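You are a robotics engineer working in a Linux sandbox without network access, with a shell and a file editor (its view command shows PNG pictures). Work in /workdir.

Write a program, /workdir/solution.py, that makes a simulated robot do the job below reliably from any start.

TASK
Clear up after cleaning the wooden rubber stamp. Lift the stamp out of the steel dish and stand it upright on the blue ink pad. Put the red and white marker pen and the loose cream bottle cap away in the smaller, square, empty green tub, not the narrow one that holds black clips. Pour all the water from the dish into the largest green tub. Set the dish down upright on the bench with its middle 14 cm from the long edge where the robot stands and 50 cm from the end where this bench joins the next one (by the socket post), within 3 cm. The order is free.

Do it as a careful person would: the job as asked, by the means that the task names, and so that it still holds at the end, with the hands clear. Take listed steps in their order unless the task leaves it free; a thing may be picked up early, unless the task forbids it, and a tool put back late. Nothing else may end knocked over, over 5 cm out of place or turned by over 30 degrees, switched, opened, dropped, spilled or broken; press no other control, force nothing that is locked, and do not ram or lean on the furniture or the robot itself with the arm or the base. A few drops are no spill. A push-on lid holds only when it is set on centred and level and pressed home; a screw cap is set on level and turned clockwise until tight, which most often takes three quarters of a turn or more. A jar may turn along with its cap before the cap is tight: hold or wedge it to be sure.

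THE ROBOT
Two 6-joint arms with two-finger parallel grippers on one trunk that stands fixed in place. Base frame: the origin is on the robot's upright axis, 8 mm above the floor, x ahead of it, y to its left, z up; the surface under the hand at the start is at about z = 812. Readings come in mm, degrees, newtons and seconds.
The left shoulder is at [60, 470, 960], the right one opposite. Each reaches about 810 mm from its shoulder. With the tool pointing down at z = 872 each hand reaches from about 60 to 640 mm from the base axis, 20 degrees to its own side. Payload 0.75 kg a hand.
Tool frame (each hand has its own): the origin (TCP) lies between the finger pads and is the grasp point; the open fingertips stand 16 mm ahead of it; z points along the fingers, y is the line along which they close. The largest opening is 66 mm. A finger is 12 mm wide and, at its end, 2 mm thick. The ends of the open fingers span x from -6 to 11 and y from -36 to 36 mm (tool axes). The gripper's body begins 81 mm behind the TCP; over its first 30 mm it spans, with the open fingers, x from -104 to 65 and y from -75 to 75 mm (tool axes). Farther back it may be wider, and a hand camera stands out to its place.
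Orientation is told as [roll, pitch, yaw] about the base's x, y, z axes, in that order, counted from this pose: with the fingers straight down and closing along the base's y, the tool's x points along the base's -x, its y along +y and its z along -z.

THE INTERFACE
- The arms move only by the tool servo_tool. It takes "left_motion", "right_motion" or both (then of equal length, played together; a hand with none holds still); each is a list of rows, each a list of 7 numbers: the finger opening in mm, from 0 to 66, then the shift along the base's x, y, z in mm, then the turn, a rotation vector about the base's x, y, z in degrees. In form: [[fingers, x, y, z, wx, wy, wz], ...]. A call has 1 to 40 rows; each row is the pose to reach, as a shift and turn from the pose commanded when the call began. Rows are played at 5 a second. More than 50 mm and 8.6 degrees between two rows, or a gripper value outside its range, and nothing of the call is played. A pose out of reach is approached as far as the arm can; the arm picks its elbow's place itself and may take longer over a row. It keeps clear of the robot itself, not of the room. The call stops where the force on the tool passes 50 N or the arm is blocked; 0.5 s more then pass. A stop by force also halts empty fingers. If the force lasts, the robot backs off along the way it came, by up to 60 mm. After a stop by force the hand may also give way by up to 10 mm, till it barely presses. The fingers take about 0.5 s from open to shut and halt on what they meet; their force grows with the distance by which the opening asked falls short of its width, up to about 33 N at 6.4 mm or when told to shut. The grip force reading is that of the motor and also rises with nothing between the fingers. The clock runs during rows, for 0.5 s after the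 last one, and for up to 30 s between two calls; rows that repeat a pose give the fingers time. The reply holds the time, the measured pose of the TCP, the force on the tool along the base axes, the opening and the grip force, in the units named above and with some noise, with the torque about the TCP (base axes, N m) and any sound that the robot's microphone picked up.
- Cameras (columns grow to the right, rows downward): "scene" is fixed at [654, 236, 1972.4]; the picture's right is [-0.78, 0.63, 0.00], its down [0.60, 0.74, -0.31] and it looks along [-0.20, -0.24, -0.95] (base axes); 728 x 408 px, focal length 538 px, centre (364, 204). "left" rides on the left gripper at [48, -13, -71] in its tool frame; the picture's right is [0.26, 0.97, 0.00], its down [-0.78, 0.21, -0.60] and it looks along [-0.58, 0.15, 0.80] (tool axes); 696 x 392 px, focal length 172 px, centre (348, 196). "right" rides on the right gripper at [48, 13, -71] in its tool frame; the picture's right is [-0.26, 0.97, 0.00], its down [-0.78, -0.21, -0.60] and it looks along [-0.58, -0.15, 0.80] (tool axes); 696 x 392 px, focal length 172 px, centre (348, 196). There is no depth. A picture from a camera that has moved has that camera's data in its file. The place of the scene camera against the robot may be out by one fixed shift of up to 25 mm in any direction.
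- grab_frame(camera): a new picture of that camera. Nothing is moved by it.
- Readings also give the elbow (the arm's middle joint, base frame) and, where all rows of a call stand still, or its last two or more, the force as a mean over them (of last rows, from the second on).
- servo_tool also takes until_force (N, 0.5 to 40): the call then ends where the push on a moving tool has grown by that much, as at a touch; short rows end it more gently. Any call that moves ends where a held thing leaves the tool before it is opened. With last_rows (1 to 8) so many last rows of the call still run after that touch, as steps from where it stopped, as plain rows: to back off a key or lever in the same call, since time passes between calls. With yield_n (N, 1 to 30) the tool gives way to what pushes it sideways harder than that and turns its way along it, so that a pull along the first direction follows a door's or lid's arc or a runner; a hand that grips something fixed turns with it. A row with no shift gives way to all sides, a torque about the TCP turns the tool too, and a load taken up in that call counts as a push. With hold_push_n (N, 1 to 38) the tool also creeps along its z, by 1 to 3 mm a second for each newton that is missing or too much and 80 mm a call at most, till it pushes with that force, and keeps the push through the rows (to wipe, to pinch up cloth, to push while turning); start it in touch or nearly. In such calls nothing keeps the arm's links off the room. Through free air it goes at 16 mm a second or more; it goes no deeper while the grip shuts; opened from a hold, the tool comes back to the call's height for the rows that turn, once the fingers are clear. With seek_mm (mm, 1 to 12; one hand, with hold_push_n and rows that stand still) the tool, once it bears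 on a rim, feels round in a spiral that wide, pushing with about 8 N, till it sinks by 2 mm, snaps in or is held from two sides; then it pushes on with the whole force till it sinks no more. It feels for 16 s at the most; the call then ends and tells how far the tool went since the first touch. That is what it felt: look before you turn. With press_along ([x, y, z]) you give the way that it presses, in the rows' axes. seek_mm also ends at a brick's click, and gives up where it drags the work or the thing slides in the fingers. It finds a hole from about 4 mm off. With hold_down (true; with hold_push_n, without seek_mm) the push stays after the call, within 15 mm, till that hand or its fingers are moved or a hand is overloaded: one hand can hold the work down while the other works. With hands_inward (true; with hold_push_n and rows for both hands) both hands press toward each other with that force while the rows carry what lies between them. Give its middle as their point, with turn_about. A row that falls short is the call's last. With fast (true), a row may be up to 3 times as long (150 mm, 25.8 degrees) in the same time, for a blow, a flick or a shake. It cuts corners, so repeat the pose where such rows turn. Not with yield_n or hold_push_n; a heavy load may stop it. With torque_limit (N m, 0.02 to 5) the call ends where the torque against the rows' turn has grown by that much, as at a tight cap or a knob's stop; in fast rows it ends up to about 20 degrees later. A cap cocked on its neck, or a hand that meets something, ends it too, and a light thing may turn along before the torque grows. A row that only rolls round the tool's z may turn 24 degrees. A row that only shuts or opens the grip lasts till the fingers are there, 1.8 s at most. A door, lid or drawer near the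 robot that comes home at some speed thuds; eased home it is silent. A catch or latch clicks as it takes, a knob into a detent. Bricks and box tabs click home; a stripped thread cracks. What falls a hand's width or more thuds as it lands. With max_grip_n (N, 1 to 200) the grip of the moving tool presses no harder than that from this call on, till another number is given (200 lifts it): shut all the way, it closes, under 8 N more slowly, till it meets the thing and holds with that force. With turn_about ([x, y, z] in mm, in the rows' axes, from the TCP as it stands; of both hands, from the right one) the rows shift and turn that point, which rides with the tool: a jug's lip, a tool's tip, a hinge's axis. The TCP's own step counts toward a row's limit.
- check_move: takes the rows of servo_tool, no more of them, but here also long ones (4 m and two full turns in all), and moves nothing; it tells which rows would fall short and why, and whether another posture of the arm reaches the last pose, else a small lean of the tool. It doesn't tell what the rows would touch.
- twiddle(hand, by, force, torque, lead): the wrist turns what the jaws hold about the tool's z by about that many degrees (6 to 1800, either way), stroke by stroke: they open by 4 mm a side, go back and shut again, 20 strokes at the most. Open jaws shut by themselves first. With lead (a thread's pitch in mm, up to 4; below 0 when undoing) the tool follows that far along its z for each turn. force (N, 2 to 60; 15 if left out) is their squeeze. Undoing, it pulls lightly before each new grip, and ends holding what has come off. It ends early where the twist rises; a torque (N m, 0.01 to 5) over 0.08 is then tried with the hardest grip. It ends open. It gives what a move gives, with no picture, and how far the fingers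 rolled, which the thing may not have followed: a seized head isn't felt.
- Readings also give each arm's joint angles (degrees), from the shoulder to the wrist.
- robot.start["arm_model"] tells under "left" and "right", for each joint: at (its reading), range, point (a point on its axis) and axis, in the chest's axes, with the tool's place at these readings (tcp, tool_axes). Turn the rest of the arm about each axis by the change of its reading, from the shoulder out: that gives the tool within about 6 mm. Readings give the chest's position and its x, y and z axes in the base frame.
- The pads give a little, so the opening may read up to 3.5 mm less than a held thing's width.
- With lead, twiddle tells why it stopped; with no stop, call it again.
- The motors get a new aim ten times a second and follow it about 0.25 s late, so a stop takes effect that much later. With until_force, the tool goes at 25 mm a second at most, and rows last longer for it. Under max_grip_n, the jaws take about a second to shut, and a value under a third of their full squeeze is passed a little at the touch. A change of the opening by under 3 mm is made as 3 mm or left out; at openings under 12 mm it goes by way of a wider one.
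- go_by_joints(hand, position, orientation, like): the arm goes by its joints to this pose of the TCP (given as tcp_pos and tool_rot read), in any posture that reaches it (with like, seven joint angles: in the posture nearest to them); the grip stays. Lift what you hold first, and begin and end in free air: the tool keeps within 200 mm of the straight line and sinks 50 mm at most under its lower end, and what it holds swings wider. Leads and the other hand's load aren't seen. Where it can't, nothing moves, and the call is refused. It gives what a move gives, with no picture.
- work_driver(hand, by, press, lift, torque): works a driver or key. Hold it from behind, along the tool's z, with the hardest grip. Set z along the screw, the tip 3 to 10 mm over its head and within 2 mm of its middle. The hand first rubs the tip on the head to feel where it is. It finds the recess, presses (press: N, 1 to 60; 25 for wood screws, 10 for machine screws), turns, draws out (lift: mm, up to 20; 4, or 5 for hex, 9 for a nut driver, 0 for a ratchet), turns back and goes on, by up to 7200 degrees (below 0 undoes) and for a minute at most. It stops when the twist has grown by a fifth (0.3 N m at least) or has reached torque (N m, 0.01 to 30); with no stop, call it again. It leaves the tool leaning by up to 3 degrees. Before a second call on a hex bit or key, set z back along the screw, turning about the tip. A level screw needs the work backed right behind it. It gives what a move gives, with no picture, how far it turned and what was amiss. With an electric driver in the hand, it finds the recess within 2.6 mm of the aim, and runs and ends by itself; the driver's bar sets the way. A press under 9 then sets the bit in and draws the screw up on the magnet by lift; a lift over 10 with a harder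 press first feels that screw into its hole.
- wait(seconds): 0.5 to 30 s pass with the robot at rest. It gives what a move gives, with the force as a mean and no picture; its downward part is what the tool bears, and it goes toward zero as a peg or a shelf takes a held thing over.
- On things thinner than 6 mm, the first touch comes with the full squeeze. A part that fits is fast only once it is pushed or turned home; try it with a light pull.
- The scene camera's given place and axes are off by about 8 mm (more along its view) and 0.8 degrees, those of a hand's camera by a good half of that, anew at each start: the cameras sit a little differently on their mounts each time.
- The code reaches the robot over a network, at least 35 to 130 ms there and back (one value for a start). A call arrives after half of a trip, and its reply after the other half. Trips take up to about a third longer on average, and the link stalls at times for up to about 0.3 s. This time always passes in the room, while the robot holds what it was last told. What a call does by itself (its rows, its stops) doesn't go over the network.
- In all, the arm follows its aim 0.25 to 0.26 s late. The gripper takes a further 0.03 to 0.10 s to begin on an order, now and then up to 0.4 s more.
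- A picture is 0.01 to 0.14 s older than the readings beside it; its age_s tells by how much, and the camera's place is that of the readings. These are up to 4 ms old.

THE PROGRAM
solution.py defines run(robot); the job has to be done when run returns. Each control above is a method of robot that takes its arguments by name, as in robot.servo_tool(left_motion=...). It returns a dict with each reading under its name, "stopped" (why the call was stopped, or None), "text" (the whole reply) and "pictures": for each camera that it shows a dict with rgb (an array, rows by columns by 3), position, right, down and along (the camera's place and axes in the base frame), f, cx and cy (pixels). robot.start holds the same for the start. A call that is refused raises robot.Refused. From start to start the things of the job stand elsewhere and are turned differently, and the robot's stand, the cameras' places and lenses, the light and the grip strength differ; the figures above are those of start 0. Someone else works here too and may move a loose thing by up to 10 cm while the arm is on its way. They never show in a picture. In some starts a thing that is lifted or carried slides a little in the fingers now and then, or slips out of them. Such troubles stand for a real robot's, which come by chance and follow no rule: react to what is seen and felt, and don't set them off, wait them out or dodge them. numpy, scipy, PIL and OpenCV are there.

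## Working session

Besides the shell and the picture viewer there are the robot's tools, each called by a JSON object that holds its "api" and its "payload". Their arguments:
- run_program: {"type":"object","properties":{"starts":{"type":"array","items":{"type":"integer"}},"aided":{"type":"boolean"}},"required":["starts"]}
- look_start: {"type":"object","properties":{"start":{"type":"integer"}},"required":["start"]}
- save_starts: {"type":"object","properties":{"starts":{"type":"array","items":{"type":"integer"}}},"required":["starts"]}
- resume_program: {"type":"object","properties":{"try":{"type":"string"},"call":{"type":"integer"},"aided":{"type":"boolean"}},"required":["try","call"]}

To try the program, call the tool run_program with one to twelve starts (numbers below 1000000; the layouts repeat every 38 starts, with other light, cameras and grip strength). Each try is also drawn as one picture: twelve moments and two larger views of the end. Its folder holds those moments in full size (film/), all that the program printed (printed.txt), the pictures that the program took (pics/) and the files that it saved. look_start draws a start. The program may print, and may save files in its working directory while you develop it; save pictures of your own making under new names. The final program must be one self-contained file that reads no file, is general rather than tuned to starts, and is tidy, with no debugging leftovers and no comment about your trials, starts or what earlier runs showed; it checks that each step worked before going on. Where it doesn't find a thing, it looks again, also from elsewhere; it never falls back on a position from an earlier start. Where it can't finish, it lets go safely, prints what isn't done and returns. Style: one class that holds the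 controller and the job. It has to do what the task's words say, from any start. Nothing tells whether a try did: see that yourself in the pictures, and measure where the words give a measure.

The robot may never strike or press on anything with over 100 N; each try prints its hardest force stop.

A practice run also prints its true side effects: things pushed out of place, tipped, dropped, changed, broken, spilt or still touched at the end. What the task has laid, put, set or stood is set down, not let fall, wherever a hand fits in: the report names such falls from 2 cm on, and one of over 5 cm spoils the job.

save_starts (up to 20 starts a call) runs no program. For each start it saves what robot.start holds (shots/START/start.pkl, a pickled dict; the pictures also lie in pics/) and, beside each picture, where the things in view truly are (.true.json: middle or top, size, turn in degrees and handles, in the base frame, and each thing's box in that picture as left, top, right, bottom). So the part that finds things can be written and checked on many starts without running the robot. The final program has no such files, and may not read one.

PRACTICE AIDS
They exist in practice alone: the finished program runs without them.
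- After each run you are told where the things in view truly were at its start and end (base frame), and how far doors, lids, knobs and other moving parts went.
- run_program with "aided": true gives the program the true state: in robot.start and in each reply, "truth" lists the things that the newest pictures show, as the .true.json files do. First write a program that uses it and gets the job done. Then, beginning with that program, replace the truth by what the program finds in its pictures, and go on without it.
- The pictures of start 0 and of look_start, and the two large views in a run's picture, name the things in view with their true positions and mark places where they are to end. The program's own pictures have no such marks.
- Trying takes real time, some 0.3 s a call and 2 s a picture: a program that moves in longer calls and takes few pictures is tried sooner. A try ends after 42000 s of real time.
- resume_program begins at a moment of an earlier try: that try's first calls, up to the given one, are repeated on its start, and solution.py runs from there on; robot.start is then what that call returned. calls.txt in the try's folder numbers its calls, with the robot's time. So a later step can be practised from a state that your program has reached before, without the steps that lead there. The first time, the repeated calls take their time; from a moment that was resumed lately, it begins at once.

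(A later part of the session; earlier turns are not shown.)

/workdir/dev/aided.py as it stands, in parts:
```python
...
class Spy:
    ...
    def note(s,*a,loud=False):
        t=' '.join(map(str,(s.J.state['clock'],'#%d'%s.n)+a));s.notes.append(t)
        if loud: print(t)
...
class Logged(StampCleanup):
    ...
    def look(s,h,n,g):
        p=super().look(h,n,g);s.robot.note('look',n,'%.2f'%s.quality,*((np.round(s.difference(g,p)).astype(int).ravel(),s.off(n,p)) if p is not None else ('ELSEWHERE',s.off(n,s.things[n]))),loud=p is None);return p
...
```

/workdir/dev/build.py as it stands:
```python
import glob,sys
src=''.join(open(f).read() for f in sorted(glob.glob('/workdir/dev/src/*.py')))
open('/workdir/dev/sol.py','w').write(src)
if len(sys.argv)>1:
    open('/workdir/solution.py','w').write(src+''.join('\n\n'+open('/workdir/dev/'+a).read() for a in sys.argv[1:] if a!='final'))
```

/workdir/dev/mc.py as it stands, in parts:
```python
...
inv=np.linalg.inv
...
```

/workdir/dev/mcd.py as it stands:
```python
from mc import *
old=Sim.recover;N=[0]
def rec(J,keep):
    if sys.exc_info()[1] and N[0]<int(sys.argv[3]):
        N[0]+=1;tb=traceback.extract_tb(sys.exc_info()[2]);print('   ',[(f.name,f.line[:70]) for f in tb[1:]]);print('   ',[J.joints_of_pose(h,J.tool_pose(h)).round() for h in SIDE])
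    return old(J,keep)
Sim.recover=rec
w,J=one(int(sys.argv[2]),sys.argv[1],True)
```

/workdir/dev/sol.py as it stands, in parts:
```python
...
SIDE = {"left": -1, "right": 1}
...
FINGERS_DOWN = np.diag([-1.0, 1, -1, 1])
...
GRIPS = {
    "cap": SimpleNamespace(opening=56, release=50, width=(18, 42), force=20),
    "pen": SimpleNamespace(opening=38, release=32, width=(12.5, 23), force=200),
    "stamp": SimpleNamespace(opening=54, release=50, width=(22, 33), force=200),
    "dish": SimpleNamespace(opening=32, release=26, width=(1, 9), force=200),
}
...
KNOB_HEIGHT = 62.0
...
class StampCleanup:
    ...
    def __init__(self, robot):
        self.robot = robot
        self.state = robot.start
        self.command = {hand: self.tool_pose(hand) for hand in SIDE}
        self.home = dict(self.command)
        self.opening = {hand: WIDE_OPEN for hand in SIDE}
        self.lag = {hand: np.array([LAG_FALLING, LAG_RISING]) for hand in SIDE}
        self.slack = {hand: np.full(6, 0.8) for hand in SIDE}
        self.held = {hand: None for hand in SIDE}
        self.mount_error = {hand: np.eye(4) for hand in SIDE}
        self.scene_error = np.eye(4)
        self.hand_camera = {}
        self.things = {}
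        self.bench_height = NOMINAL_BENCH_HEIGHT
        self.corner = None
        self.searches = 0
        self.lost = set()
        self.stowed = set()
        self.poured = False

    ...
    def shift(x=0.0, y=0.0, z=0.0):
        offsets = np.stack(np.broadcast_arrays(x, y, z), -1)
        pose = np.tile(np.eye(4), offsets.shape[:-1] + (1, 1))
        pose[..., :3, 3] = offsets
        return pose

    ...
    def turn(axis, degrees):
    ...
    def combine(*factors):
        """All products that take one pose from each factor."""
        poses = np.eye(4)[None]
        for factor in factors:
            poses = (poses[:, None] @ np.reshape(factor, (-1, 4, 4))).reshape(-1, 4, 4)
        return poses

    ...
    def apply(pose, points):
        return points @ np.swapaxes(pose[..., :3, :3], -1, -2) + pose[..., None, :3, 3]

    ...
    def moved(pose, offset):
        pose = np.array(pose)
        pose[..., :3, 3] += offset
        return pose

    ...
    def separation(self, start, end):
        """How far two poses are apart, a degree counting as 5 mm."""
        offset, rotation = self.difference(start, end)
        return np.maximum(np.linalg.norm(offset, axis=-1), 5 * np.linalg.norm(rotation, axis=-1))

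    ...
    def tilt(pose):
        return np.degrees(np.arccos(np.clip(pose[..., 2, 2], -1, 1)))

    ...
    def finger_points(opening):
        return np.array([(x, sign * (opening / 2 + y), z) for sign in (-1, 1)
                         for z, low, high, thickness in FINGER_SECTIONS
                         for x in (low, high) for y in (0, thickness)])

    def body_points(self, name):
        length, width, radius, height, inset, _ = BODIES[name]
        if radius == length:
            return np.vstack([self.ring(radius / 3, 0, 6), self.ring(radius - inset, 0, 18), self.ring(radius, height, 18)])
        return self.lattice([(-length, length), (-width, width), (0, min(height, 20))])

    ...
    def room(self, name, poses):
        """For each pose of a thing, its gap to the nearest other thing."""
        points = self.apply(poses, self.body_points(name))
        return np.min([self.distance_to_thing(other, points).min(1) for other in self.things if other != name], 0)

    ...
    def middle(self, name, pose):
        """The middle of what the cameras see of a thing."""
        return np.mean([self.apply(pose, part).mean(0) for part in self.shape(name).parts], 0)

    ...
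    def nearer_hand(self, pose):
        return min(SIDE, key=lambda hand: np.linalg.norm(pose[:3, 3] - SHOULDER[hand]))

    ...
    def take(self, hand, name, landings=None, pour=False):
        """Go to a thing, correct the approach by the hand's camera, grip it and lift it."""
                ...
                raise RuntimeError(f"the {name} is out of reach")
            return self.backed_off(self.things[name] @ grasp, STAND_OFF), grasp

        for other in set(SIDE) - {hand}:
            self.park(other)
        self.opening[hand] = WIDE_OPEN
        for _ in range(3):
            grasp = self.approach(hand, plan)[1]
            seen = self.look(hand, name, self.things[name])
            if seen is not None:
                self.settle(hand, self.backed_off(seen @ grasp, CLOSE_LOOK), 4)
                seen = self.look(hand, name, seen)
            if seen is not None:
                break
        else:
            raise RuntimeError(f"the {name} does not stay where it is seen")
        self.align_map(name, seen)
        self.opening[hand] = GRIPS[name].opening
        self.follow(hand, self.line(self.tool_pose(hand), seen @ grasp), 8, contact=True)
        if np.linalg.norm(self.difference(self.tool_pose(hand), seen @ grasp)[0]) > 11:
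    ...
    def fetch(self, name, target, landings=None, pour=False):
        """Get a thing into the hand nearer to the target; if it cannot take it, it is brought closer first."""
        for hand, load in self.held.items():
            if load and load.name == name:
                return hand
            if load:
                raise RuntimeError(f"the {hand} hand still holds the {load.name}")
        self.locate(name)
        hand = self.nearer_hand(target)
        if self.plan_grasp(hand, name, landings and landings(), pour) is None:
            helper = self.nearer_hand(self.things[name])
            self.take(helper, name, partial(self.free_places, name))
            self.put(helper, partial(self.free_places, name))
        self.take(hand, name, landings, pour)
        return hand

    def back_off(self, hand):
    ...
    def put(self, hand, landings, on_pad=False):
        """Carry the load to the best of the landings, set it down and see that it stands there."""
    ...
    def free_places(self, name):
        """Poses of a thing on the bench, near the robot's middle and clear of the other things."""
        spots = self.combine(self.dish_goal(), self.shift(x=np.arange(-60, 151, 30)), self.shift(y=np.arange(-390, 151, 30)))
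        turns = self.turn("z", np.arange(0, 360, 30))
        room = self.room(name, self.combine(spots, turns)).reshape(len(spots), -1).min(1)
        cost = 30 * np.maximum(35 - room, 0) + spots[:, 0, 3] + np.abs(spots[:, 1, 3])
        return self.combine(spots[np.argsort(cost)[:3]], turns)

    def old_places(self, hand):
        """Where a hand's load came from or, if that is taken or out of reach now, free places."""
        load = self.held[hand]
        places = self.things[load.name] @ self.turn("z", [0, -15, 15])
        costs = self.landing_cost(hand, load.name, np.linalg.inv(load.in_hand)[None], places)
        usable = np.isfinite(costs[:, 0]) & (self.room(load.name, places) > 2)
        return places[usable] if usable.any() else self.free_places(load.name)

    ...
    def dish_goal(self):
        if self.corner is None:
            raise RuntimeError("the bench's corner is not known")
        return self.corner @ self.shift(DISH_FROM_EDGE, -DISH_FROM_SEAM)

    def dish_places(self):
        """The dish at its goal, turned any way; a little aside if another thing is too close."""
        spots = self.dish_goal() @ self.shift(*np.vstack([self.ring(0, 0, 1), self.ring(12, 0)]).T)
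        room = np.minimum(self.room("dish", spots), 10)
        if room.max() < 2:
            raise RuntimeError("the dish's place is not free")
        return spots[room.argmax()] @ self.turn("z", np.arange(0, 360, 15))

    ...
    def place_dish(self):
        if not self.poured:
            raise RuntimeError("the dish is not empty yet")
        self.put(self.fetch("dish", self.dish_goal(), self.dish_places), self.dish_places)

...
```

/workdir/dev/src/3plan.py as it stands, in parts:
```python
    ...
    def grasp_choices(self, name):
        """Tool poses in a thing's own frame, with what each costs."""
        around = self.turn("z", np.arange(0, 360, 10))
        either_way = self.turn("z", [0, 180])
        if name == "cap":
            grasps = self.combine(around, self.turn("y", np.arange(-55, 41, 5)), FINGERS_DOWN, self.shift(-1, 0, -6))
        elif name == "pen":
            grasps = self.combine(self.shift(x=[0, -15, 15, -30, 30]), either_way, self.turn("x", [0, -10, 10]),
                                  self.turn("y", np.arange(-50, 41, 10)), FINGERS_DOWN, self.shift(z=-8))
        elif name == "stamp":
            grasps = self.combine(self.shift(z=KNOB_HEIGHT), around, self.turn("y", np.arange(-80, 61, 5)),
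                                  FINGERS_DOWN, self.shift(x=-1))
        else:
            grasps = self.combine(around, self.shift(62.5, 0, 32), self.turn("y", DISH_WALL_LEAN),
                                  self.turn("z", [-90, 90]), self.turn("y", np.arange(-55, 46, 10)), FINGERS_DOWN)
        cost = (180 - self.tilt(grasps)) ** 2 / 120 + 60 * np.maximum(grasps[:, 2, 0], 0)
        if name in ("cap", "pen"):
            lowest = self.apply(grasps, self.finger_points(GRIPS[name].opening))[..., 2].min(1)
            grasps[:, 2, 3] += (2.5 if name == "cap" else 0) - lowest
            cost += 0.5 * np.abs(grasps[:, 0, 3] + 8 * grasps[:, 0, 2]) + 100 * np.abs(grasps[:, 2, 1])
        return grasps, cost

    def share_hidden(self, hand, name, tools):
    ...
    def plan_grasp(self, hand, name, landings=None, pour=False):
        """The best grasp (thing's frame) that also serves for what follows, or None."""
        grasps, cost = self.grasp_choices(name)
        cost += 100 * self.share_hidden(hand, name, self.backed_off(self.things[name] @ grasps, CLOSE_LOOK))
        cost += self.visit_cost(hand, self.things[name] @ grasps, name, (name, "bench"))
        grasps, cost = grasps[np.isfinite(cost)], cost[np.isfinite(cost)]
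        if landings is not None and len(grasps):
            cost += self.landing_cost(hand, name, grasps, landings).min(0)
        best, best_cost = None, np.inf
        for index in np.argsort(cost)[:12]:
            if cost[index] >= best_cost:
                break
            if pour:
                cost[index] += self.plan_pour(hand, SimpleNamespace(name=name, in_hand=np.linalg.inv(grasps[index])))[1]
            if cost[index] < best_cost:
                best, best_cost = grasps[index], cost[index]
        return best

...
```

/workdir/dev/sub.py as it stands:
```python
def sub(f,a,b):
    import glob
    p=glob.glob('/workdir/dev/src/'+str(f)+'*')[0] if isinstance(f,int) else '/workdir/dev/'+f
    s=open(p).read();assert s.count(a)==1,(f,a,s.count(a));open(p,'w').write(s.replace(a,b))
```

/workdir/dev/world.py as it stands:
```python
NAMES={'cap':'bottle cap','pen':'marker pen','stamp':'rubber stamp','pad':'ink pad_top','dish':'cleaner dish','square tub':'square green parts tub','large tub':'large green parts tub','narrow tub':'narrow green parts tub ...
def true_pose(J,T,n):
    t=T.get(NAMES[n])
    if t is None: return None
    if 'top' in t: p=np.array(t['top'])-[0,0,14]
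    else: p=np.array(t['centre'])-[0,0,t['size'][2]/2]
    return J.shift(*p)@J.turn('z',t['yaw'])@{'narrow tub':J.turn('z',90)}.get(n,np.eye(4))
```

```bash
cd /workdir/dev; cat > /tmp/e.py <<'E'
from sub import sub
sub(3,'''        around = self.turn("z", np.arange(0, 360, 10))
        either_way''','''        thing = frame = self.things[name]
        around = self.turn("z", np.arange(0, 360, 10))
        either_way''')
sub(3,'''        if name == "cap":
            grasps''','''        if name == "cap":
            frame = self.shift(*self.middle(name, thing))
            grasps''')
sub(3,'''            grasps = self.combine(self.shift(z=KNOB_HEIGHT), around, self.turn("y", np.arange(-80, 61, 5)),
                                  FINGERS_DOWN, self.shift(x=-1))
''','''            leans = np.arange(-80, 61, 5) if self.tilt(thing) < 20 else np.arange(-140, 141, 10)
            grasps = self.combine(self.shift(z=KNOB_HEIGHT), around, self.turn("y", leans), FINGERS_DOWN, self.shift(x=-1))
''')
sub(3,'''        if name in ("cap", "pen"):
            lowest = self.apply(grasps, self.finger_points(GRIPS[name].opening))[..., 2].min(1)
            grasps[:, 2, 3] += (2.5 if name == "cap" else 0) - lowest
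            cost += 0.5 * np.abs(grasps[:, 0, 3] + 8 * grasps[:, 0, 2]) + 100 * np.abs(grasps[:, 2, 1])
        return grasps, cost
''','''        floor = self.apply(thing, self.body_points(name))[:, 2].min()
        rise = floor - self.apply(frame @ grasps, self.finger_points(GRIPS[name].opening))[..., 2].min(1)
        if name in ("cap", "pen"):
            rise += 2.5 * (name == "cap")
            cost += 0.5 * np.abs(grasps[:, 0, 3] + 8 * grasps[:, 0, 2]) + 100 * np.abs(grasps[:, 2, 1])
        else:
            rise = np.maximum(rise, 0)
            cost += np.where(rise < 6, 4 * rise, np.inf)
        return np.linalg.inv(thing) @ self.shift(z=rise) @ frame @ grasps, cost
''')
sub(3,'''        cost += 100 * self.share_hidden''','''        for tried in self.tried[hand, name]:
            cost += 60 * (self.separation(tried, grasps) < 45)
        cost += 100 * self.share_hidden''')
sub(0,'''        self.lost = set()
''','''        self.tried = {key: [] for key in product(SIDE, GRIPS)}
        self.lost = set()
''')
sub(6,'''            seen = self.look(hand, name, self.things[name])
            if seen is not None:
''','''            seen = self.look(hand, name, self.things[name])
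            if seen is not None:
                self.tried[hand, name].append(grasp)
''')
sub(6,'''            helper = self.nearer_hand(self.things[name])
            self.take(helper, name, partial(self.free_places, name))
            self.put(helper, partial(self.free_places, name))
        self.take(hand, name, landings, pour)
        return hand
''','''            self.bring_closer(name)
        self.take(hand, name, landings, pour)
        return hand

    def bring_closer(self, name):
        """Move a thing to where both hands reach it, and stand it up if that is possible."""
        nearer = self.nearer_hand(self.things[name])
        for places, hand in product((self.free_places, self.lying_places), sorted(SIDE, key=nearer.__ne__)):
            if self.plan_grasp(hand, name, places(name)) is not None:
                self.take(hand, name, partial(places, name))
                self.put(hand, partial(places, name))
                return
        raise RuntimeError(f"the {name} is out of reach")
''')
sub(6,'''    def old_places(self, hand):''','''    def lying_places(self, name):
        """Free places for a thing as it lies now, turned with its top toward the robot."""
        thing = self.things[name]
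        places = self.free_places(name) @ self.moved(thing, -np.r_[thing[:2, 3], self.bench_height])
        return places[np.argsort(places[:, 0, 2])[:len(places) // 4]]

    def old_places(self, hand):''')
sub(6,'''        room = np.minimum(self.room("dish", spots), 10)
        if room.max() < 2:
            raise RuntimeError("the dish's place is not free")
        return spots[room.argmax()] @''','''        return spots[np.minimum(self.room("dish", spots), 10).argmax()] @''')
sub(6,'''        self.put(self.fetch("dish", self.dish_goal()''','''        if self.room("dish", self.dish_places())[0] < 2:
            raise RuntimeError("the dish's place is not free")
        self.put(self.fetch("dish", self.dish_goal()''')
E
PYTHONPATH=. python3 /tmp/e.py; python3 build.py world.py aided.py; python3 mcd.py move 234 1 | tail -1 | cut -c1-200; (timeout 560 python3 mc.py slip 60 120 > ../tmp/mc_slip2.txt &) ; timeout 560 python3 mc.py slip 0 60 > ../tmp/mc_slip.txt; sleep 15; cat ../tmp/mc_slip*.txt | grep -c "fell stamp"; grep -h FAIL ../tmp/mc_slip*.txt | cut -c1-420
```

```text
234 6 ok 176s/2 (18, 'put the pen ') ['moved dish [579.  60.]'] []
39
4 4 FAIL ['stamp', 'dish'] 118s/3 (16, 'put the cap ') ['fell stamp 80 [548. -15.] tilt 60'] ['stand the stamp on the ink pad: the stamp is not held', 'pour the water into the large tub: the stamp is still in the dish', 'set the dish down at its place: the dish is not empty yet', 'stand the stamp on the ink pad: the stamp is out of reach', 'Not done: stand the stamp on the ink pad; pour the water into the large tub; 
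89 13 FAIL ['stamp', 'dish'] 114s/2 (20, 'put the cap ') ['fell stamp 54 [494. -48.] tilt 90'] ['stand the stamp on the ink pad: the stamp is not held', 'pour the water into the large tub: the stamp is still in the dish', 'set the dish down at its place: the dish is not empty yet', 'stand the stamp on the ink pad: the stamp is out of reach', 'Not done: stand the stamp on the ink pad; pour the water into the large tub
91 15 FAIL ['stamp', 'dish'] 109s/2 (22, 'put the cap ') ['fell stamp 62 [510.  24.] tilt 90'] ['stand the stamp on the ink pad: the stamp is not held', 'pour the water into the large tub: the stamp is still in the dish', 'set the dish down at its place: the dish is not empty yet', 'stand the stamp on the ink pad: the stamp is out of reach', 'Not done: stand the stamp on the ink pad; pour the water into the large tub
97 21 FAIL ['stamp'] 179s/3 (20, 'put the pen ') ['fell stamp 83 [ 483. -242.] tilt 107'] ['stand the stamp on the ink pad: the stamp is not held', 'stand the stamp on the ink pad: the stamp is out of reach', 'Not done: stand the stamp on the ink pad']
99 23 FAIL ['stamp', 'dish'] 111s/2 (20, 'put the cap ') ['fell stamp 80 [537. -58.] tilt 107'] ['stand the stamp on the ink pad: the stamp is not held', 'pour the water into the large tub: the stamp is still in the dish', 'set the dish down at its place: the dish is not empty yet', 'stand the stamp on the ink pad: the stamp is out of reach', 'Not done: stand the stamp on the ink pad; pour the water into the large tu
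111 35 FAIL ['tub'] 207s/3 (19, 'put the cap ') ['fell cap 195 [ 551. -102.] tilt 0'] ['put the cap into the square tub: the cap is not held', "set the dish down at its place: the dish's place is not free", 'put the cap into the square tub: the cap is out of reach', 'Not done: put the cap into the square tub']
```

```bash
cd /workdir/dev; cat > fault.py <<'E'
_plain=Spy.__getattr__
_rng=np.random.default_rng()
FAULT={'pen':int(_rng.integers(4,22)),'cap':int(_rng.integers(4,22)),'stamp':int(_rng.integers(5,24))}
def _faulty(s,k):
    f=_plain(s,k)
    if k!='servo_tool': return f
    def g(**a):
        h='left' if 'left_motion' in a else 'right';l=s.J.held[h];rows=a[h+'_motion']
        if l and l.name in FAULT and np.abs(np.array(rows)[:,1:]).max()>1:
            n=FAULT[l.name];FAULT[l.name]-=len(rows)
            if n<=len(rows):
                del FAULT[l.name];last=rows[n-1][1:]
                r=dict(f(**{h+'_motion':rows[:n]+[[GRIPS[l.name].release]+last]*3+[[0]+last]*5}))
                s.note('INJECTED',l.name,'at height %.0f'%(r[h+'_tcp_pos'][2]-s.J.bench_height),loud=True);r['stopped']='let slip';return r
        return f(**a)
    return g
Spy.__getattr__=_faulty
E
python3 build.py world.py aided.py fault.py
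```

```text
(no output)
```

{"api": "run_program", "payload": {"starts": [57,58,59,60], "aided": true}}

```text
start 57: the program ran to its end; ended at 473 s after 372 calls; force stops 0; side effects: stamp tipped; stamp was dropped, not set down; rubber stamp was let fall 11 cm into its place; picture: runs/014_start57/film.png
truly, at the start (base frame, mm): rubber stamp middle [519.0, 24.0, 866.0], turned 91.0 degrees; ink pad top [406.0, -262.0, 837.0], turned 136.0 degrees; marker pen middle [342.0, 10.0, 832.0], turned 25.0 degrees; square green parts tub middle [707.0, -234.0, 908.0], turned -176.0 degrees; bottle cap middle [379.0, 103.0, 834.0], turned 91.0 degrees; cleaner dish middle [519.0, 24.0, 844.0], turned 91.0 degrees; large green parts tub middle [508.0, 361.0, 918.0], turned -19.0 degrees; black packing bench top [783.0, -394.0, 823.0], turned 91.0 degrees; sealer plug middle [366.0, 703.0, 923.0], turned 91.0 degrees; ink pad middle [380.0, -288.0, 831.0], turned 136.0 degrees; spring clip middle [550.0, -499.0, 830.0], turned 28.0 degrees; spring clip middle [549.0, -516.0, 832.0], turned 29.0 degrees; spring clip middle [546.0, -545.0, 831.0], turned -20.0 degrees; spring clip middle [569.0, -519.0, 835.0], turned 74.0 degrees; narrow green parts tub middle [614.0, 584.0, 908.0], turned 91.0 degrees; spring clip middle [569.0, -551.0, 831.0], turned -26.0 degrees
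truly, at the end (base frame, mm): rubber stamp middle [432.0, -64.0, 845.0], turned -68.0 degrees; ink pad top [406.0, -262.0, 837.0], turned 136.0 degrees; marker pen middle [711.0, -224.0, 836.0], turned -133.0 degrees; square green parts tub middle [707.0, -234.0, 908.0], turned -176.0 degrees; bottle cap middle [748.0, -275.0, 838.0], turned 56.0 degrees; cleaner dish middle [409.0, 108.0, 844.0], turned 118.0 degrees; large green parts tub middle [508.0, 361.0, 918.0], turned -19.0 degrees; black packing bench top [783.0, -394.0, 823.0], turned 91.0 degrees; sealer plug middle [366.0, 703.0, 923.0], turned 91.0 degrees; ink pad middle [380.0, -288.0, 831.0], turned 136.0 degrees; narrow green parts tub middle [614.0, 584.0, 908.0], turned 91.0 degrees; spring clip middle [550.0, -499.0, 830.0], turned 28.0 degrees; spring clip middle [549.0, -516.0, 832.0], turned 29.0 degrees; spring clip middle [546.0, -545.0, 831.0], turned -20.0 degrees; spring clip middle [569.0, -519.0, 835.0], turned 74.0 degrees; spring clip middle [569.0, -551.0, 831.0], turned -26.0 degrees
truly, parts that move: spring clip turns from 0 (shut) to 140 (open) degrees: -0 at the start, -0 to -0 on the way, -0 at the end; spring clip turns from 0 (shut) to 140 (open) degrees: -0 at the start, -0 to -0 on the way, -0 at the end; spring clip turns from 0 (shut) to 140 (open) degrees: -0 at the start, -0 to -0 on the way, -0 at the end; spring clip turns from 0 (shut) to 140 (open) degrees: -0 at the start, -0 to -0 on the way, -0 at the end; spring clip turns from 0 (shut) to 140 (open) degrees: -0 at the start, -0 to -0 on the way, -0 at the end; spring clip turns from 0 (shut) to 140 (open) degrees: -0 at the start, -0 to -0 on the way, -0 at the end
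1, 0.0]
105.5 #78 INJECTED stamp at height 153
While trying to stand the stamp on the ink pad: the right arm stopped: let slip
109.9 #79 recover True the right arm stopped: let slip [66.1, 0.0]
117.1 #83 survey moved stamp [425. -54. 824.] [-3  6 18] tilt 108/0
While trying to set the dish down at its place: the dish's place is not free
164.2 #110 recover True the dish's place is not free [3.4, 49.8]
While trying to set the dish down at its place: the dish's place is not free
169.8 #111 recover False the dish's place is not free [3.4, 49.8]
While trying to put the pen into the square tub: the fingers do not get round the pen
206.1 #144 recover True the fingers do not get round the pen [25.5, 35.3]
While trying to stand the stamp on the ink pad: the right hand does not see the stamp
251.5 #181 recover True the right hand does not see the stamp [25.5, 66.1]
While trying to put the pen into the square tub: the fingers do not get round the pen
306.5 #231 recover True the fingers do not get round the pen [26.2, 37.6]
312.5 #236 survey moved pen [351. -21. 821.] [  7 -20  -1] tilt 54/0
While trying to stand the stamp on the ink pad: the right hand does not see the stamp
321.0 #244 recover True the right hand does not see the stamp [26.2, 66.1]
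While trying to put the pen into the square tub: the fingers do not get round the pen
341.2 #264 recover True the fingers do not get round the pen [26.2, 36.9]
347.2 #269 survey moved pen [361. -38. 822.] [ 17 -37   0] tilt 54/0
While trying to stand the stamp on the ink pad: the right hand does not see the stamp
355.4 #277 recover True the right hand does not see the stamp [26.2, 66.1]
While trying to put the pen into the square tub: the fingers do not get round the pen
375.4 #297 recover True the fingers do not get round the pen [26.2, 38.4]
While trying to stand the stamp on the ink pad: the right hand does not see the stamp
390.3 #310 recover True the right hand does not see the stamp [26.2, 66.1]
While trying to put the pen into the square tub: the right arm stopped: out of reach
428.4 #340 recover True the right arm stopped: out of reach [26.2, 16.0]
450.9 #352 MOVED cleaner dish [518.  20. 844.] -> [409. 108. 844.] 0
While trying to stand the stamp on the ink pad: the right hand does not see the stamp
467.3 #365 recover True the right hand does not see the stamp [26.2, 65.7]
Not done: stand the stamp on the ink pad
471.8 #372 dish [10.  5. -0.] stamp [ 119 -160  -17] 108 pen [ -5 -10   4] cap [-38  44   4] 187 pics

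start 58: the program ran to its end; ended at 471 s after 390 calls; force stops 0; side effects: stamp tipped; marker on the floor; stamp was dropped, not set down; rubber stamp was let fall 9 cm into its place; picture: runs/014_start58/film.png
truly, at the start (base frame, mm): rubber stamp middle [587.0, 6.0, 869.0], turned 93.0 degrees; ink pad top [444.0, -271.0, 840.0], turned 43.0 degrees; marker pen middle [374.0, 20.0, 835.0], turned -111.0 degrees; square green parts tub middle [697.0, -196.0, 911.0], turned 35.0 degrees; bottle cap middle [442.0, 78.0, 837.0], turned 93.0 degrees; cleaner dish middle [587.0, 6.0, 848.0], turned 93.0 degrees; large green parts tub middle [587.0, 336.0, 921.0], turned -158.0 degrees; black packing bench top [871.0, -398.0, 826.0], turned 93.0 degrees; sealer plug middle [399.0, 676.0, 926.0], turned 93.0 degrees; ink pad middle [419.0, -245.0, 834.0], turned 43.0 degrees
truly, at the end (base frame, mm): rubber stamp middle [538.0, -166.0, 842.0], turned 22.0 degrees; ink pad top [444.0, -271.0, 840.0], turned 43.0 degrees; marker pen middle [280.0, -150.0, 14.0], turned 16.0 degrees; square green parts tub middle [697.0, -196.0, 911.0], turned 35.0 degrees; bottle cap middle [498.0, -4.0, 837.0], turned 55.0 degrees; cleaner dish middle [583.0, 1.0, 848.0], turned 89.0 degrees; large green parts tub middle [587.0, 336.0, 921.0], turned -158.0 degrees; black packing bench top [871.0, -398.0, 826.0], turned 93.0 degrees; sealer plug middle [399.0, 676.0, 926.0], turned 93.0 degrees; ink pad middle [419.0, -245.0, 834.0], turned 43.0 degrees
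truly, parts that move: spring clip turns from 0 (shut) to 140 (open) degrees: -0 at the start, -0 to -0 on the way, -0 at the end; spring clip turns from 0 (shut) to 140 (open) degrees: -0 at the start, -0 to -0 on the way, -0 at the end; spring clip turns from 0 (shut) to 140 (open) degrees: -0 at the start, -0 to -0 on the way, -0 at the end; spring clip turns from 0 (shut) to 140 (open) degrees: -0 at the start, -0 to -0 on the way, -0 at the end; spring clip turns from 0 (shut) to 140 (open) degrees: -0 at the start, -0 to -0 on the way, -0 at the end; spring clip turns from 0 (shut) to 140 (open) degrees: -0 at the start, -0 to -0 on the way, -0 at the end
around
While trying to put the cap into the square tub: the cap is not found
295.9 #230 recover True the cap is not found [66.0, 65.8]
While trying to stand the stamp on the ink pad: the right hand does not see the stamp
307.1 #238 recover True the right hand does not see the stamp [66.0, 65.8]
While trying to set the dish down at its place: the dish's place is not free
311.4 #240 recover True the dish's place is not free [66.0, 65.8]
311.4 #246 look_around
While trying to put the pen into the square tub: the pen is not found
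328.0 #261 recover True the pen is not found [66.0, 65.8]
328.0 #264 look_around
While trying to put the cap into the square tub: the cap is not found
350.9 #279 recover True the cap is not found [66.0, 65.8]
While trying to stand the stamp on the ink pad: the right hand does not see the stamp
361.8 #287 recover True the right hand does not see the stamp [66.0, 65.8]
While trying to set the dish down at its place: the dish's place is not free
366.1 #289 recover True the dish's place is not free [66.0, 65.8]
366.1 #295 look_around
While trying to put the pen into the square tub: the pen is not found
381.8 #310 recover True the pen is not found [66.0, 65.8]
381.8 #313 look_around
While trying to put the cap into the square tub: the cap is not found
403.2 #328 recover True the cap is not found [66.0, 65.8]
While trying to stand the stamp on the ink pad: the right hand does not see the stamp
414.2 #336 recover True the right hand does not see the stamp [66.0, 65.8]
While trying to set the dish down at its place: the dish's place is not free
418.6 #338 recover True the dish's place is not free [66.0, 65.8]
418.6 #344 look_around
While trying to put the pen into the square tub: the pen is not found
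434.8 #359 recover True the pen is not found [66.0, 65.8]
434.8 #362 look_around
While trying to put the cap into the square tub: the cap is not found
455.1 #377 recover True the cap is not found [66.0, 65.8]
While trying to stand the stamp on the ink pad: the right hand does not see the stamp
466.0 #385 recover True the right hand does not see the stamp [66.0, 65.8]
While trying to set the dish down at its place: the dish's place is not free
470.1 #387 recover True the dish's place is not free [66.0, 65.8]
Not done: put the pen into the square tub; put the cap into the square tub; stand the stamp on the ink pad; set the dish down at its place
470.1 #390 dish [121. -78.   0.] stamp [140  13 -23] 89 pen [-315  277 -821] cap [-53 271   0] 223 pics

start 59: the program ran to its end; ended at 547 s after 447 calls; force stops 0; side effects: stamp tipped; stamp was dropped, not set down; rubber stamp was let fall 10 cm into its place; picture: runs/014_start59/film.png
truly, at the start (base frame, mm): rubber stamp middle [527.0, -18.0, 856.0], turned 87.0 degrees; ink pad top [390.0, -320.0, 827.0], turned -12.0 degrees; marker pen middle [319.0, -3.0, 823.0], turned -88.0 degrees; square green parts tub middle [627.0, -306.0, 898.0], turned -97.0 degrees; bottle cap middle [392.0, 69.0, 824.0], turned 87.0 degrees; cleaner dish middle [527.0, -18.0, 835.0], turned 87.0 degrees; large green parts tub middle [527.0, 279.0, 908.0], turned -112.0 degrees; black packing bench top [766.0, -451.0, 814.0], turned 87.0 degrees; ink pad middle [398.0, -285.0, 821.0], turned -12.0 degrees; spring clip middle [526.0, -542.0, 821.0], turned 24.0 degrees; spring clip middle [524.0, -559.0, 823.0], turned 26.0 degrees; spring clip middle [519.0, -587.0, 821.0], turned -24.0 degrees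; spring clip middle [545.0, -563.0, 826.0], turned 70.0 degrees; spring clip middle [551.0, -549.0, 820.0], turned 75.0 degrees; spring clip middle [542.0, -595.0, 822.0], turned -29.0 degrees; spring clip middle [533.0, -614.0, 822.0], turned 175.0 degrees
truly, at the end (base frame, mm): rubber stamp middle [415.0, -218.0, 838.0], turned -123.0 degrees; ink pad top [390.0, -320.0, 828.0], turned -12.0 degrees; marker pen middle [632.0, -316.0, 825.0], turned -46.0 degrees; square green parts tub middle [627.0, -306.0, 898.0], turned -97.0 degrees; bottle cap middle [403.0, 60.0, 824.0], turned 90.0 degrees; cleaner dish middle [409.0, 86.0, 855.0], turned 100.0 degrees; large green parts tub middle [527.0, 279.0, 908.0], turned -112.0 degrees; black packing bench top [766.0, -451.0, 814.0], turned 87.0 degrees; ink pad middle [398.0, -285.0, 822.0], turned -12.0 degrees; spring clip middle [526.0, -542.0, 821.0], turned 24.0 degrees; spring clip middle [524.0, -559.0, 823.0], turned 26.0 degrees; spring clip middle [519.0, -587.0, 821.0], turned -24.0 degrees; spring clip middle [545.0, -563.0, 826.0], turned 70.0 degrees; spring clip middle [551.0, -549.0, 820.0], turned 75.0 degrees; spring clip middle [542.0, -595.0, 822.0], turned -29.0 degrees; spring clip middle [533.0, -614.0, 822.0], turned 175.0 degrees
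truly, parts that move: spring clip turns from 0 (shut) to 140 (open) degrees: -0 at the start, -0 to -0 on the way, -0 at the end; spring clip turns from 0 (shut) to 140 (open) degrees: -0 at the start, -0 to -0 on the way, -0 at the end; spring clip turns from 0 (shut) to 140 (open) degrees: -0 at the start, -0 to -0 on the way, -0 at the end; spring clip turns from 0 (shut) to 140 (open) degrees: -0 at the start, -0 to -0 on the way, -0 at the end; spring clip turns from 0 (shut) to 140 (open) degrees: -0 at the start, -0 to -0 on the way, -0 at the end; spring clip turns from 0 (shut) to 140 (open) degrees: -0 at the start, -0 to -0 on the way, -0 at the end
True the right hand does not see the stamp [65.9, 65.9]
While trying to set the dish down at its place: the dish's place is not free
258.4 #194 recover True the dish's place is not free [65.9, 65.9]
While trying to put the pen into the square tub: the fingers do not get round the pen
272.5 #210 recover True the fingers do not get round the pen [65.9, 38.9]
278.4 #215 look_around
While trying to put the cap into the square tub: the cap is not found
293.8 #230 recover True the cap is not found [65.9, 65.9]
While trying to stand the stamp on the ink pad: the right hand does not see the stamp
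311.6 #242 recover True the right hand does not see the stamp [65.9, 65.9]
317.8 #245 look_around
While trying to set the dish down at its place: the dish is not found
332.9 #260 recover True the dish is not found [65.9, 65.9]
376.1 #292 look_around
While trying to put the cap into the square tub: the cap is not found
390.6 #307 recover True the cap is not found [65.9, 65.6]
While trying to stand the stamp on the ink pad: the right hand does not see the stamp
405.7 #319 recover True the right hand does not see the stamp [65.9, 65.6]
411.9 #322 look_around
While trying to set the dish down at its place: the dish is not found
426.9 #337 recover True the dish is not found [65.9, 65.6]
426.9 #344 look_around
While trying to put the cap into the square tub: the cap is out of reach
446.9 #359 recover True the cap is out of reach [65.9, 65.6]
While trying to stand the stamp on the ink pad: the right hand does not see the stamp
462.0 #371 recover True the right hand does not see the stamp [65.9, 65.6]
468.3 #374 look_around
While trying to set the dish down at its place: the dish is out of reach
483.4 #389 recover True the dish is out of reach [65.9, 65.6]
483.4 #397 look_around
While trying to put the cap into the square tub: the cap is not found
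504.6 #412 recover True the cap is not found [65.9, 65.6]
While trying to stand the stamp on the ink pad: the right hand does not see the stamp
521.0 #424 recover True the right hand does not see the stamp [65.9, 65.6]
527.2 #428 look_around
While trying to set the dish down at its place: the dish is not found
542.3 #443 recover True the dish is not found [65.9, 65.6]
542.3 #444 survey moved pad [ 390. -313.  805.] [ 0  7 -9] tilt None/0
Not done: put the cap into the square tub; stand the stamp on the ink pad; set the dish down at its place
542.3 #447 dish [-3. 18. 20.] stamp [  3 105 -15] 104 pen [9 6 3] cap [-336 -267    0] 242 pics

start 60: the program ran to its end; ended at 470 s after 377 calls; force stops 0; side effects: stamp tipped; picture: runs/014_start60/film.png
truly, at the start (base frame, mm): rubber stamp middle [535.0, 57.0, 862.0], turned 95.0 degrees; ink pad top [446.0, -292.0, 833.0], turned -10.0 degrees; marker pen middle [430.0, -100.0, 829.0], turned -19.0 degrees; square green parts tub middle [687.0, -124.0, 904.0], turned 36.0 degrees; bottle cap middle [389.0, 124.0, 830.0], turned 95.0 degrees; cleaner dish middle [535.0, 57.0, 841.0], turned 95.0 degrees; large green parts tub middle [502.0, 354.0, 914.0], turned -38.0 degrees; black packing bench top [833.0, -337.0, 820.0], turned 95.0 degrees; sealer plug middle [326.0, 721.0, 919.0], turned 95.0 degrees; ink pad middle [452.0, -256.0, 827.0], turned -10.0 degrees; narrow green parts tub middle [583.0, 623.0, 904.0], turned 95.0 degrees; spring clip middle [610.0, -479.0, 829.0], turned 34.0 degrees
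truly, at the end (base frame, mm): rubber stamp middle [437.0, -271.0, 846.0], turned 12.0 degrees; ink pad top [442.0, -311.0, 834.0], turned -14.0 degrees; marker pen middle [432.0, -188.0, 828.0], turned -7.0 degrees; square green parts tub middle [687.0, -124.0, 904.0], turned 36.0 degrees; bottle cap middle [355.0, 47.0, 830.0], turned -136.0 degrees; cleaner dish middle [534.0, 56.0, 841.0], turned 88.0 degrees; large green parts tub middle [502.0, 354.0, 914.0], turned -38.0 degrees; black packing bench top [833.0, -337.0, 820.0], turned 95.0 degrees; sealer plug middle [326.0, 721.0, 919.0], turned 95.0 degrees; ink pad middle [450.0, -276.0, 828.0], turned -14.0 degrees; narrow green parts tub middle [583.0, 623.0, 904.0], turned 95.0 degrees; spring clip middle [610.0, -479.0, 829.0], turned 34.0 degrees; spring clip middle [609.0, -462.0, 827.0], turned 32.0 degrees; spring clip middle [609.0, -508.0, 827.0], turned -15.0 degrees
truly, parts that move: spring clip turns from 0 (shut) to 140 (open) degrees: -0 at the start, -0 to -0 on the way, -0 at the end; spring clip turns from 0 (shut) to 140 (open) degrees: -0 at the start, -0 to -0 on the way, -0 at the end; spring clip turns from 0 (shut) to 140 (open) degrees: -0 at the start, -0 to -0 on the way, -0 at the end; spring clip turns from 0 (shut) to 140 (open) degrees: -0 at the start, -0 to -0 on the way, -0 at the end; spring clip turns from 0 (shut) to 140 (open) degrees: -0 at the start, -0 to -0 on the way, -0 at the end; spring clip turns from 0 (shut) to 140 (open) degrees: -0 at the start, -0 to -0 on the way, -0 at the end
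3 (right hand): the held thing left the tool; the commanded pose is now the measured one [66.0, 0.0]
While trying to set the dish down at its place: the dish's place is not free
317.7 #239 recover True the dish's place is not free [66.0, 49.8]
317.7 #240 survey moved pad [ 441. -316.  822.] [ 0 -6  2] tilt None/0
While trying to put the pen into the square tub: the fingers do not get round the pen
330.8 #253 recover True the fingers do not get round the pen [66.0, 35.9]
336.0 #258 look_around
While trying to put the cap into the square tub: the cap is not found
351.6 #273 recover True the cap is not found [66.0, 65.8]
351.6 #276 look_around
While trying to stand the stamp on the ink pad: the stamp is out of reach
373.7 #291 recover True the stamp is out of reach [66.0, 65.8]
While trying to set the dish down at its place: the dish's place is not free
373.7 #292 recover True the dish's place is not free [66.0, 65.8]
395.7 #311 MOVED marker pen [ 437. -169.  829.] -> [ 432. -188.  828.] 27
While trying to put the pen into the square tub: the fingers do not get round the pen
397.7 #311 recover True the fingers do not get round the pen [66.0, 39.6]
405.3 #314 survey moved pen [ 429. -187.  820.] [-3  0  1] tilt 18/0
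405.3 #316 look_around
While trying to put the cap into the square tub: the cap is not found
420.8 #331 recover True the cap is not found [66.0, 65.8]
While trying to stand the stamp on the ink pad: the stamp is out of reach
420.8 #334 recover True the stamp is out of reach [66.0, 65.8]
While trying to set the dish down at its place: the dish's place is not free
420.8 #335 recover True the dish's place is not free [66.0, 65.8]
While trying to put the pen into the square tub: the fingers do not get round the pen
440.7 #350 recover True the fingers do not get round the pen [66.0, 35.0]
446.1 #355 look_around
While trying to put the cap into the square tub: the cap is not found
461.8 #370 recover True the cap is not found [66.0, 65.8]
While trying to stand the stamp on the ink pad: the stamp is out of reach
461.8 #373 recover True the stamp is out of reach [66.0, 65.8]
While trying to set the dish down at its place: the dish's place is not free
461.8 #374 recover True the dish's place is not free [66.0, 65.8]
Not done: put the pen into the square tub; put the cap into the square tub; stand the stamp on the ink pad; set the dish down at its place
461.8 #377 dish [125. -70.  -0.] stamp [-15  38 -13] 82 pen [-244   98    0] cap [-168  333    0] 200 pics
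```

```bash
cd /workdir/dev
sed -n '7,62p' ../runs/014_start57/notes.txt | cut -c1-130; grep -h -o "STOP .*" ../runs/0*/notes.txt | grep -v "STOP None" | sort | uniq -c; grep -rh -o -i "[^.]*commanded pose[^.]*" ../runs/*/printed.txt | sort | uniq -c | cut -c1-300
```

```text
22.5 #19 == put the pen into the square tub
37.8 #28 look pen 0.95 [ 3  5 -3  0  0 -2] [-1  5  0] tilt 0/1
39.8 #30 look pen 0.97 [ 0 -1 -3  0 -2  0] [-1  4 -2] tilt 0/2
42.0 #31 contact [ 1.  -0.5  2.5]
43.6 #32 fingers 0 16.0
45.2 #33 load pen 0.97 15.6 [0 0 0 0 0 0] [ 0  1 -3] tilt 2/2
45.2 #34 INJECTED pen at height 43
49.1 #35 recover True the right arm stopped: let slip [66.1, 0.0]
50.7 #36 fingers 32.0 31.9
56.7 #38 == put the cap into the square tub
64.8 #47 look cap 0.99 [ 1 -1  4  1  1 -1] [-2  1  3] tilt 0/1
69.1 #51 look cap 0.99 [ 0  0 -1  1  0  5] [-1  1  2] tilt 0/2
71.3 #52 contact [-1.4 -1.8 -1.1]
72.9 #53 fingers 0 35.3
72.9 #54 INJECTED cap at height 49
77.8 #55 recover True the right arm stopped: let slip [66.1, 0.0]
79.4 #56 fingers 50.0 50.2
85.6 #59 == stand the stamp on the ink pad
93.4 #68 look stamp 0.78 [3 3 0 2 0 1] [1 4 1] tilt 0/2
96.9 #71 look stamp 0.83 [ 0 -1  0  0  0  0] [1 2 1] tilt 0/2
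99.1 #72 contact [ 1.4 -0.7  0.1]
100.7 #73 fingers 0 27.7
102.9 #75 load stamp 0.73 27.7 [ 3  0 -2 -2  0  0] [-2  0  1] tilt 1/3
105.5 #78 INJECTED stamp at height 153
109.9 #79 recover True the right arm stopped: let slip [66.1, 0.0]
111.7 #80 fingers 50.0 49.8
117.1 #82 == pour the water into the large tub
117.1 #83 survey moved stamp [425. -54. 824.] [-3  6 18] tilt 108/0
128.0 #93 look dish 0.82 [-4  6 -3 -4  3 -6] [-3  9 -2] tilt 0/5
130.2 #95 look dish 0.79 [ 4  1  3  0  1 -2] [ 2 10  1] tilt 0/5
132.1 #96 contact [ 0.8 -1.  -1. ]
133.7 #97 fingers 0 3.8
135.5 #99 load dish 0.49 3.8 [ 3  1 -1  0  0  0] [ 3 10  3] tilt 2/6
164.2 #110 == set the dish down at its place
164.2 #110 recover True the dish's place is not free [3.4, 49.8]
169.8 #111 recover False the dish's place is not free [3.4, 49.8]
176.8 #118 load dish 0.63 3.4 [0 0 0 0 0 0] [ 3 13 -2] tilt 4/1
176.8 #119 landing 0.79 [0 5 0 0 0 0]
178.2 #121 load dish 0.63 3.4 [0 0 0 0 0 0] [ 4 13 -2] tilt 4/1
180.1 #122 contact [ 0.7 -1.5  3.4]
181.7 #123 contact [ 1.6 -1.6  7.2]
183.2 #124 fingers 26.0 25.5
185.2 #126 look dish 0.83 [-7 -7 -1 -3  4 -5] [-3 11  0] tilt 0/5
190.4 #127 recover False None [25.5, 49.8]
190.4 #130 == put the pen into the square tub
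198.8 #139 look pen 0.92 [ 3  1 -3 -2  3 -1] [ 7  8 -3] tilt 0/3
203.8 #143 look pen 0.88 [ 3  1 -2  1  1 -1] [10  9 -4] tilt 0/3
206.1 #144 contact [  2.9 -10.3   5.6]
206.1 #144 recover True the fingers do not get round the pen [25.5, 35.3]
206.1 #145 MOVED marker pen [340.  10. 832.] -> [344.  -1. 831.] 54
212.3 #146 == put the cap into the square tub
220.5 #155 look cap 1.00 [-8 -5  7  1  1 -3] [0 2 4] tilt 0/1
225.1 #159 look cap 0.99 [ 0 -1 -1  0  0 -2] [-1  1  3] tilt 0/2
227.0 #160 contact [ 5.4 -1.3  0.7]
228.6 #161 fingers 0 35.3
230.2 #163 load cap 0.92 35.3 [-1 -4  1  0 -1  0] [-1  0  2] tilt 2/3
      1 STOP stopped in row 3 (right hand): the held thing left the tool; the commanded pose is now the measured one heard None
      1 STOP stopped in row 5 (right hand): the held thing left the tool; the commanded pose is now the measured one heard None
      1 2 #235 recover True the right arm stopped: stopped in row 3 (right hand): the held thing left the tool; the commanded pose is now the measured one [66
      1 2 #36 recover True the right arm stopped: stopped in row 5 (right hand): the held thing left the tool; the commanded pose is now the measured one [66
      1 7 #234 servo_tool STOP stopped in row 3 (right hand): the held thing left the tool; the commanded pose is now the measured one heard None
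      1 8 #35 servo_tool STOP stopped in row 5 (right hand): the held thing left the tool; the commanded pose is now the measured one heard None
      1 While trying to put the pen into the square tub: the right arm stopped: stopped in row 5 (right hand): the held thing left the tool; the commanded pose is now the measured one
      1 While trying to stand the stamp on the ink pad: the right arm stopped: stopped in row 3 (right hand): the held thing left the tool; the commanded pose is now the measured one
```

```bash
cd /workdir/dev; grep -l "left the tool" ../runs/0*/notes.txt; for r in 58 59 60; do echo "--- $r"; sed -n '7,48p' ../runs/014_start$r/notes.txt | grep -v -E " load dish| look dish|landing" | cut -c1-110; done
```

```text
../runs/014_start60/notes.txt
--- 58
22.0 #19 == put the pen into the square tub
36.2 #28 look pen 0.92 [-2  6  8 -1 -1  1] [-3  7  7] tilt 0/1
38.0 #30 look pen 0.95 [ 0 -1  0 -2 -1 -1] [-4  7  8] tilt 0/3
40.0 #31 contact [-1.2 -0.4 -1.3]
41.6 #32 fingers 0 16.5
43.2 #33 load pen 0.95 16.5 [0 0 0 0 0 0] [-2  4  8] tilt 3/4
43.2 #34 servo_tool STOP None heard thud, thud
43.2 #34 INJECTED pen at height 209
48.5 #35 recover True the right arm stopped: let slip [66.0, 0.0]
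50.1 #36 fingers 32.0 31.9
55.4 #38 == put the cap into the square tub
62.9 #47 look cap 0.99 [-2 -2 -3  2  2  5] [-5  3  3] tilt 0/3
67.1 #51 look cap 0.99 [ 2 -1  1  1  0 -4] [-3  2  4] tilt 0/3
69.0 #52 contact [ 3.7 -1.5  2.6]
71.3 #53 fingers 0 35.6
72.9 #55 load cap 0.96 35.6 [ 1 -3  0  0  0  1] [-3  0  3] tilt 1/3
72.9 #56 servo_tool STOP None heard thud
72.9 #56 INJECTED cap at height 237
80.2 #57 recover True the right arm stopped: let slip [66.0, 0.0]
82.2 #58 fingers 50.0 49.5
87.9 #61 == stand the stamp on the ink pad
95.4 #70 look stamp 0.87 [5 2 0 3 0 3] [2 1 4] tilt 0/3
99.9 #74 look stamp 0.88 [ 1 -3  2  0 -1  0] [ 2 -2  6] tilt 0/3
101.8 #75 contact [-3.3  3.6  3.6]
103.3 #76 fingers 0 28.2
105.7 #78 load stamp 0.78 28.6 [ 5  5 -2  0 -5  2] [ 0 -3  6] tilt 8/10
108.4 #81 INJECTED stamp at height 130
112.8 #82 recover True the right arm stopped: let slip [66.0, 0.0]
114.7 #83 fingers 50.0 49.7
119.8 #85 == pour the water into the large tub
119.8 #87 look_around
150.6 #113 contact [-2.  -2.1 -1.5]
150.6 #114 MOVED bottle cap [508.   0. 837.] -> [510.  -9. 838.] 177
156.8 #114 fingers 0 7.5
156.8 #115 MOVED bottle cap [510.  -9. 838.] -> [506.  -9. 843.] 167
158.5 #117 MOVED bottle cap [506.  -9. 844.] -> [ 452.   37. 1063.] 167
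162.6 #119 MOVED bottle cap [ 452.   37. 1063.] -> [ 501.  206. 1060.] 169
166.6 #122 MOVED bottle cap [ 501.  206. 1059.] -> [ 518.  243. 1152.] 130
172.2 #123 MOVED bottle cap [ 518.  243. 1152.] -> [ 548.  356. 1182.] 80
--- 59
21.9 #19 == put the pen into the square tub
36.4 #28 look pen 0.93 [ 2  4 -9 -1  0  4] [ 6  6 -7] tilt 0/1
38.6 #30 look pen 0.93 [-2  0  0  0  0  0] [ 5  6 -7] tilt 0/1
40.7 #31 contact [-2.5 -2.1  2.6]
42.3 #32 fingers 0 15.7
43.8 #33 load pen 0.93 15.7 [0 0 0 0 0 0] [ 4  6 -6] tilt 1/2
43.8 #34 INJECTED pen at height 55
48.1 #35 recover True the right arm stopped: let slip [65.9, 0.0]
49.6 #36 fingers 32.0 32.1
55.3 #38 == put the cap into the square tub
62.5 #47 look cap 0.99 [-2  1  1 -2 -3 -8] [ 0  6 -2] tilt 0/4
66.7 #51 look cap 0.99 [-3  3  1  0 -1  1] [-3  9 -1] tilt 0/4
66.7 #52 MOVED bottle cap [392.  69. 824.] -> [395.  75. 824.] 0
68.6 #52 contact [ 0.9 -2.3 -0.9]
70.2 #53 fingers 0 35.1
71.8 #55 load cap 0.78 35.1 [-6 -1  1  1  2  0] [-7 10  1] tilt 1/6
71.8 #56 INJECTED cap at height 122
76.7 #57 recover True the right arm stopped: let slip [65.9, 0.0]
78.4 #58 fingers 50.0 50.2
84.3 #61 == stand the stamp on the ink pad
91.4 #70 look stamp 0.79 [ 7 -3  0 -3 -4  1] [ 3  7 -2] tilt 0/5
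95.5 #74 look stamp 0.78 [ 0  0  2  0 -1  0] [2 7 0] tilt 0/5
97.8 #75 contact [-2.  -6.1 -5.3]
97.8 #76 MOVED rubber stamp [527. -18. 856.] -> [533. -24. 857.] 1
99.3 #76 fingers 0 27.0
101.5 #78 load stamp 0.72 27.3 [ 4 -2 -3  0 -2 -1] [-6  7  0] tilt 1/7
104.2 #81 INJECTED stamp at height 143
108.9 #82 recover True the right arm stopped: let slip [65.9, 0.0]
110.6 #83 fingers 50.0 50.0
115.8 #85 == pour the water into the large tub
115.8 #87 look_around
146.1 #113 contact [-2.2  1.7 -3.3]
147.6 #114 fingers 0 2.4
176.7 #127 == set the dish down at its place
191.8 #141 contact [-6.6 -7.7 14.5]
193.4 #142 fingers 26.0 27.3
--- 60
22.2 #19 == put the pen into the square tub
34.4 #26 MOVED marker pen [ 430. -100.  829.] -> [ 449. -152.  829.] 108
36.5 #27 survey moved pen [ 450. -152.  820.] [ 1 -1  0] tilt 108/0
38.3 #30 look pen 0.98 [ 0 -4 -2  0  0 -2] [ 0 -5 -2] tilt 108/0
40.0 #32 look pen 0.96 [ 1  0  0  0 -1  0] [ 1 -5 -3] tilt 108/1
42.2 #33 contact [-0.7 -0.9  4.2]
43.8 #34 fingers 0 15.7
43.8 #35 servo_tool STOP stopped in row 5 (right hand): the held thing left the tool; the commanded pose is no
47.2 #36 recover True the right arm stopped: stopped in row 5 (right hand): the held thing left the tool; the 
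49.2 #37 fingers 32.0 32.0
54.5 #39 == put the cap into the square tub
61.9 #48 look cap 0.99 [-3  1  4  0  1 -2] [ 0 -1  3] tilt 0/1
63.7 #50 look cap 0.99 [0 0 0 0 1 1] [ 0 -1  3] tilt 0/2
65.5 #51 contact [0.4 1.3 0.5]
67.5 #52 fingers 0 35.6
69.1 #54 load cap 0.94 35.6 [-1  0  1  0 -2  0] [ 2 -1  3] tilt 1/2
69.1 #55 servo_tool STOP None heard thud
69.1 #55 INJECTED cap at height 212
75.7 #56 recover True the right arm stopped: let slip [66.0, 0.7]
77.3 #57 fingers 50.0 50.5
83.2 #60 == stand the stamp on the ink pad
90.4 #69 look stamp 0.84 [ -1   3  -3   1   1 -19] [ 2  1 -1] tilt 0/1
94.3 #72 look stamp 0.84 [ 1 -3  0  0 -1 -1] [ 3 -2 -1] tilt 0/1
96.2 #73 contact [-4.1  1.1 -1.3]
97.8 #74 fingers 0 28.2
100.2 #76 load stamp 0.79 28.4 [ 2  4 -4 -2  0 -2] [ 0 -4 -1] tilt 2/3
100.2 #77 MOVED marker pen [ 445. -155.  829.] -> [ 437. -169.  829.] 36
100.2 #77 INJECTED stamp at height 125
105.5 #78 recover True the right arm stopped: let slip [66.0, 0.0]
107.2 #79 fingers 50.0 49.7
112.8 #81 == pour the water into the large tub
112.8 #82 survey moved pen [ 438. -170.  819.] [ 1 -1 -1] tilt 36/0
112.8 #83 look_around
146.4 #110 contact [-1.3 -0.6 -1.8]
148.0 #111 fingers 0 2.8
175.3 #122 == set the dish down at its place
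175.3 #122 recover True the dish's place is not free [2.2, 65.8]
180.1 #123 recover False the dish's place is not free [2.2, 65.8]
```

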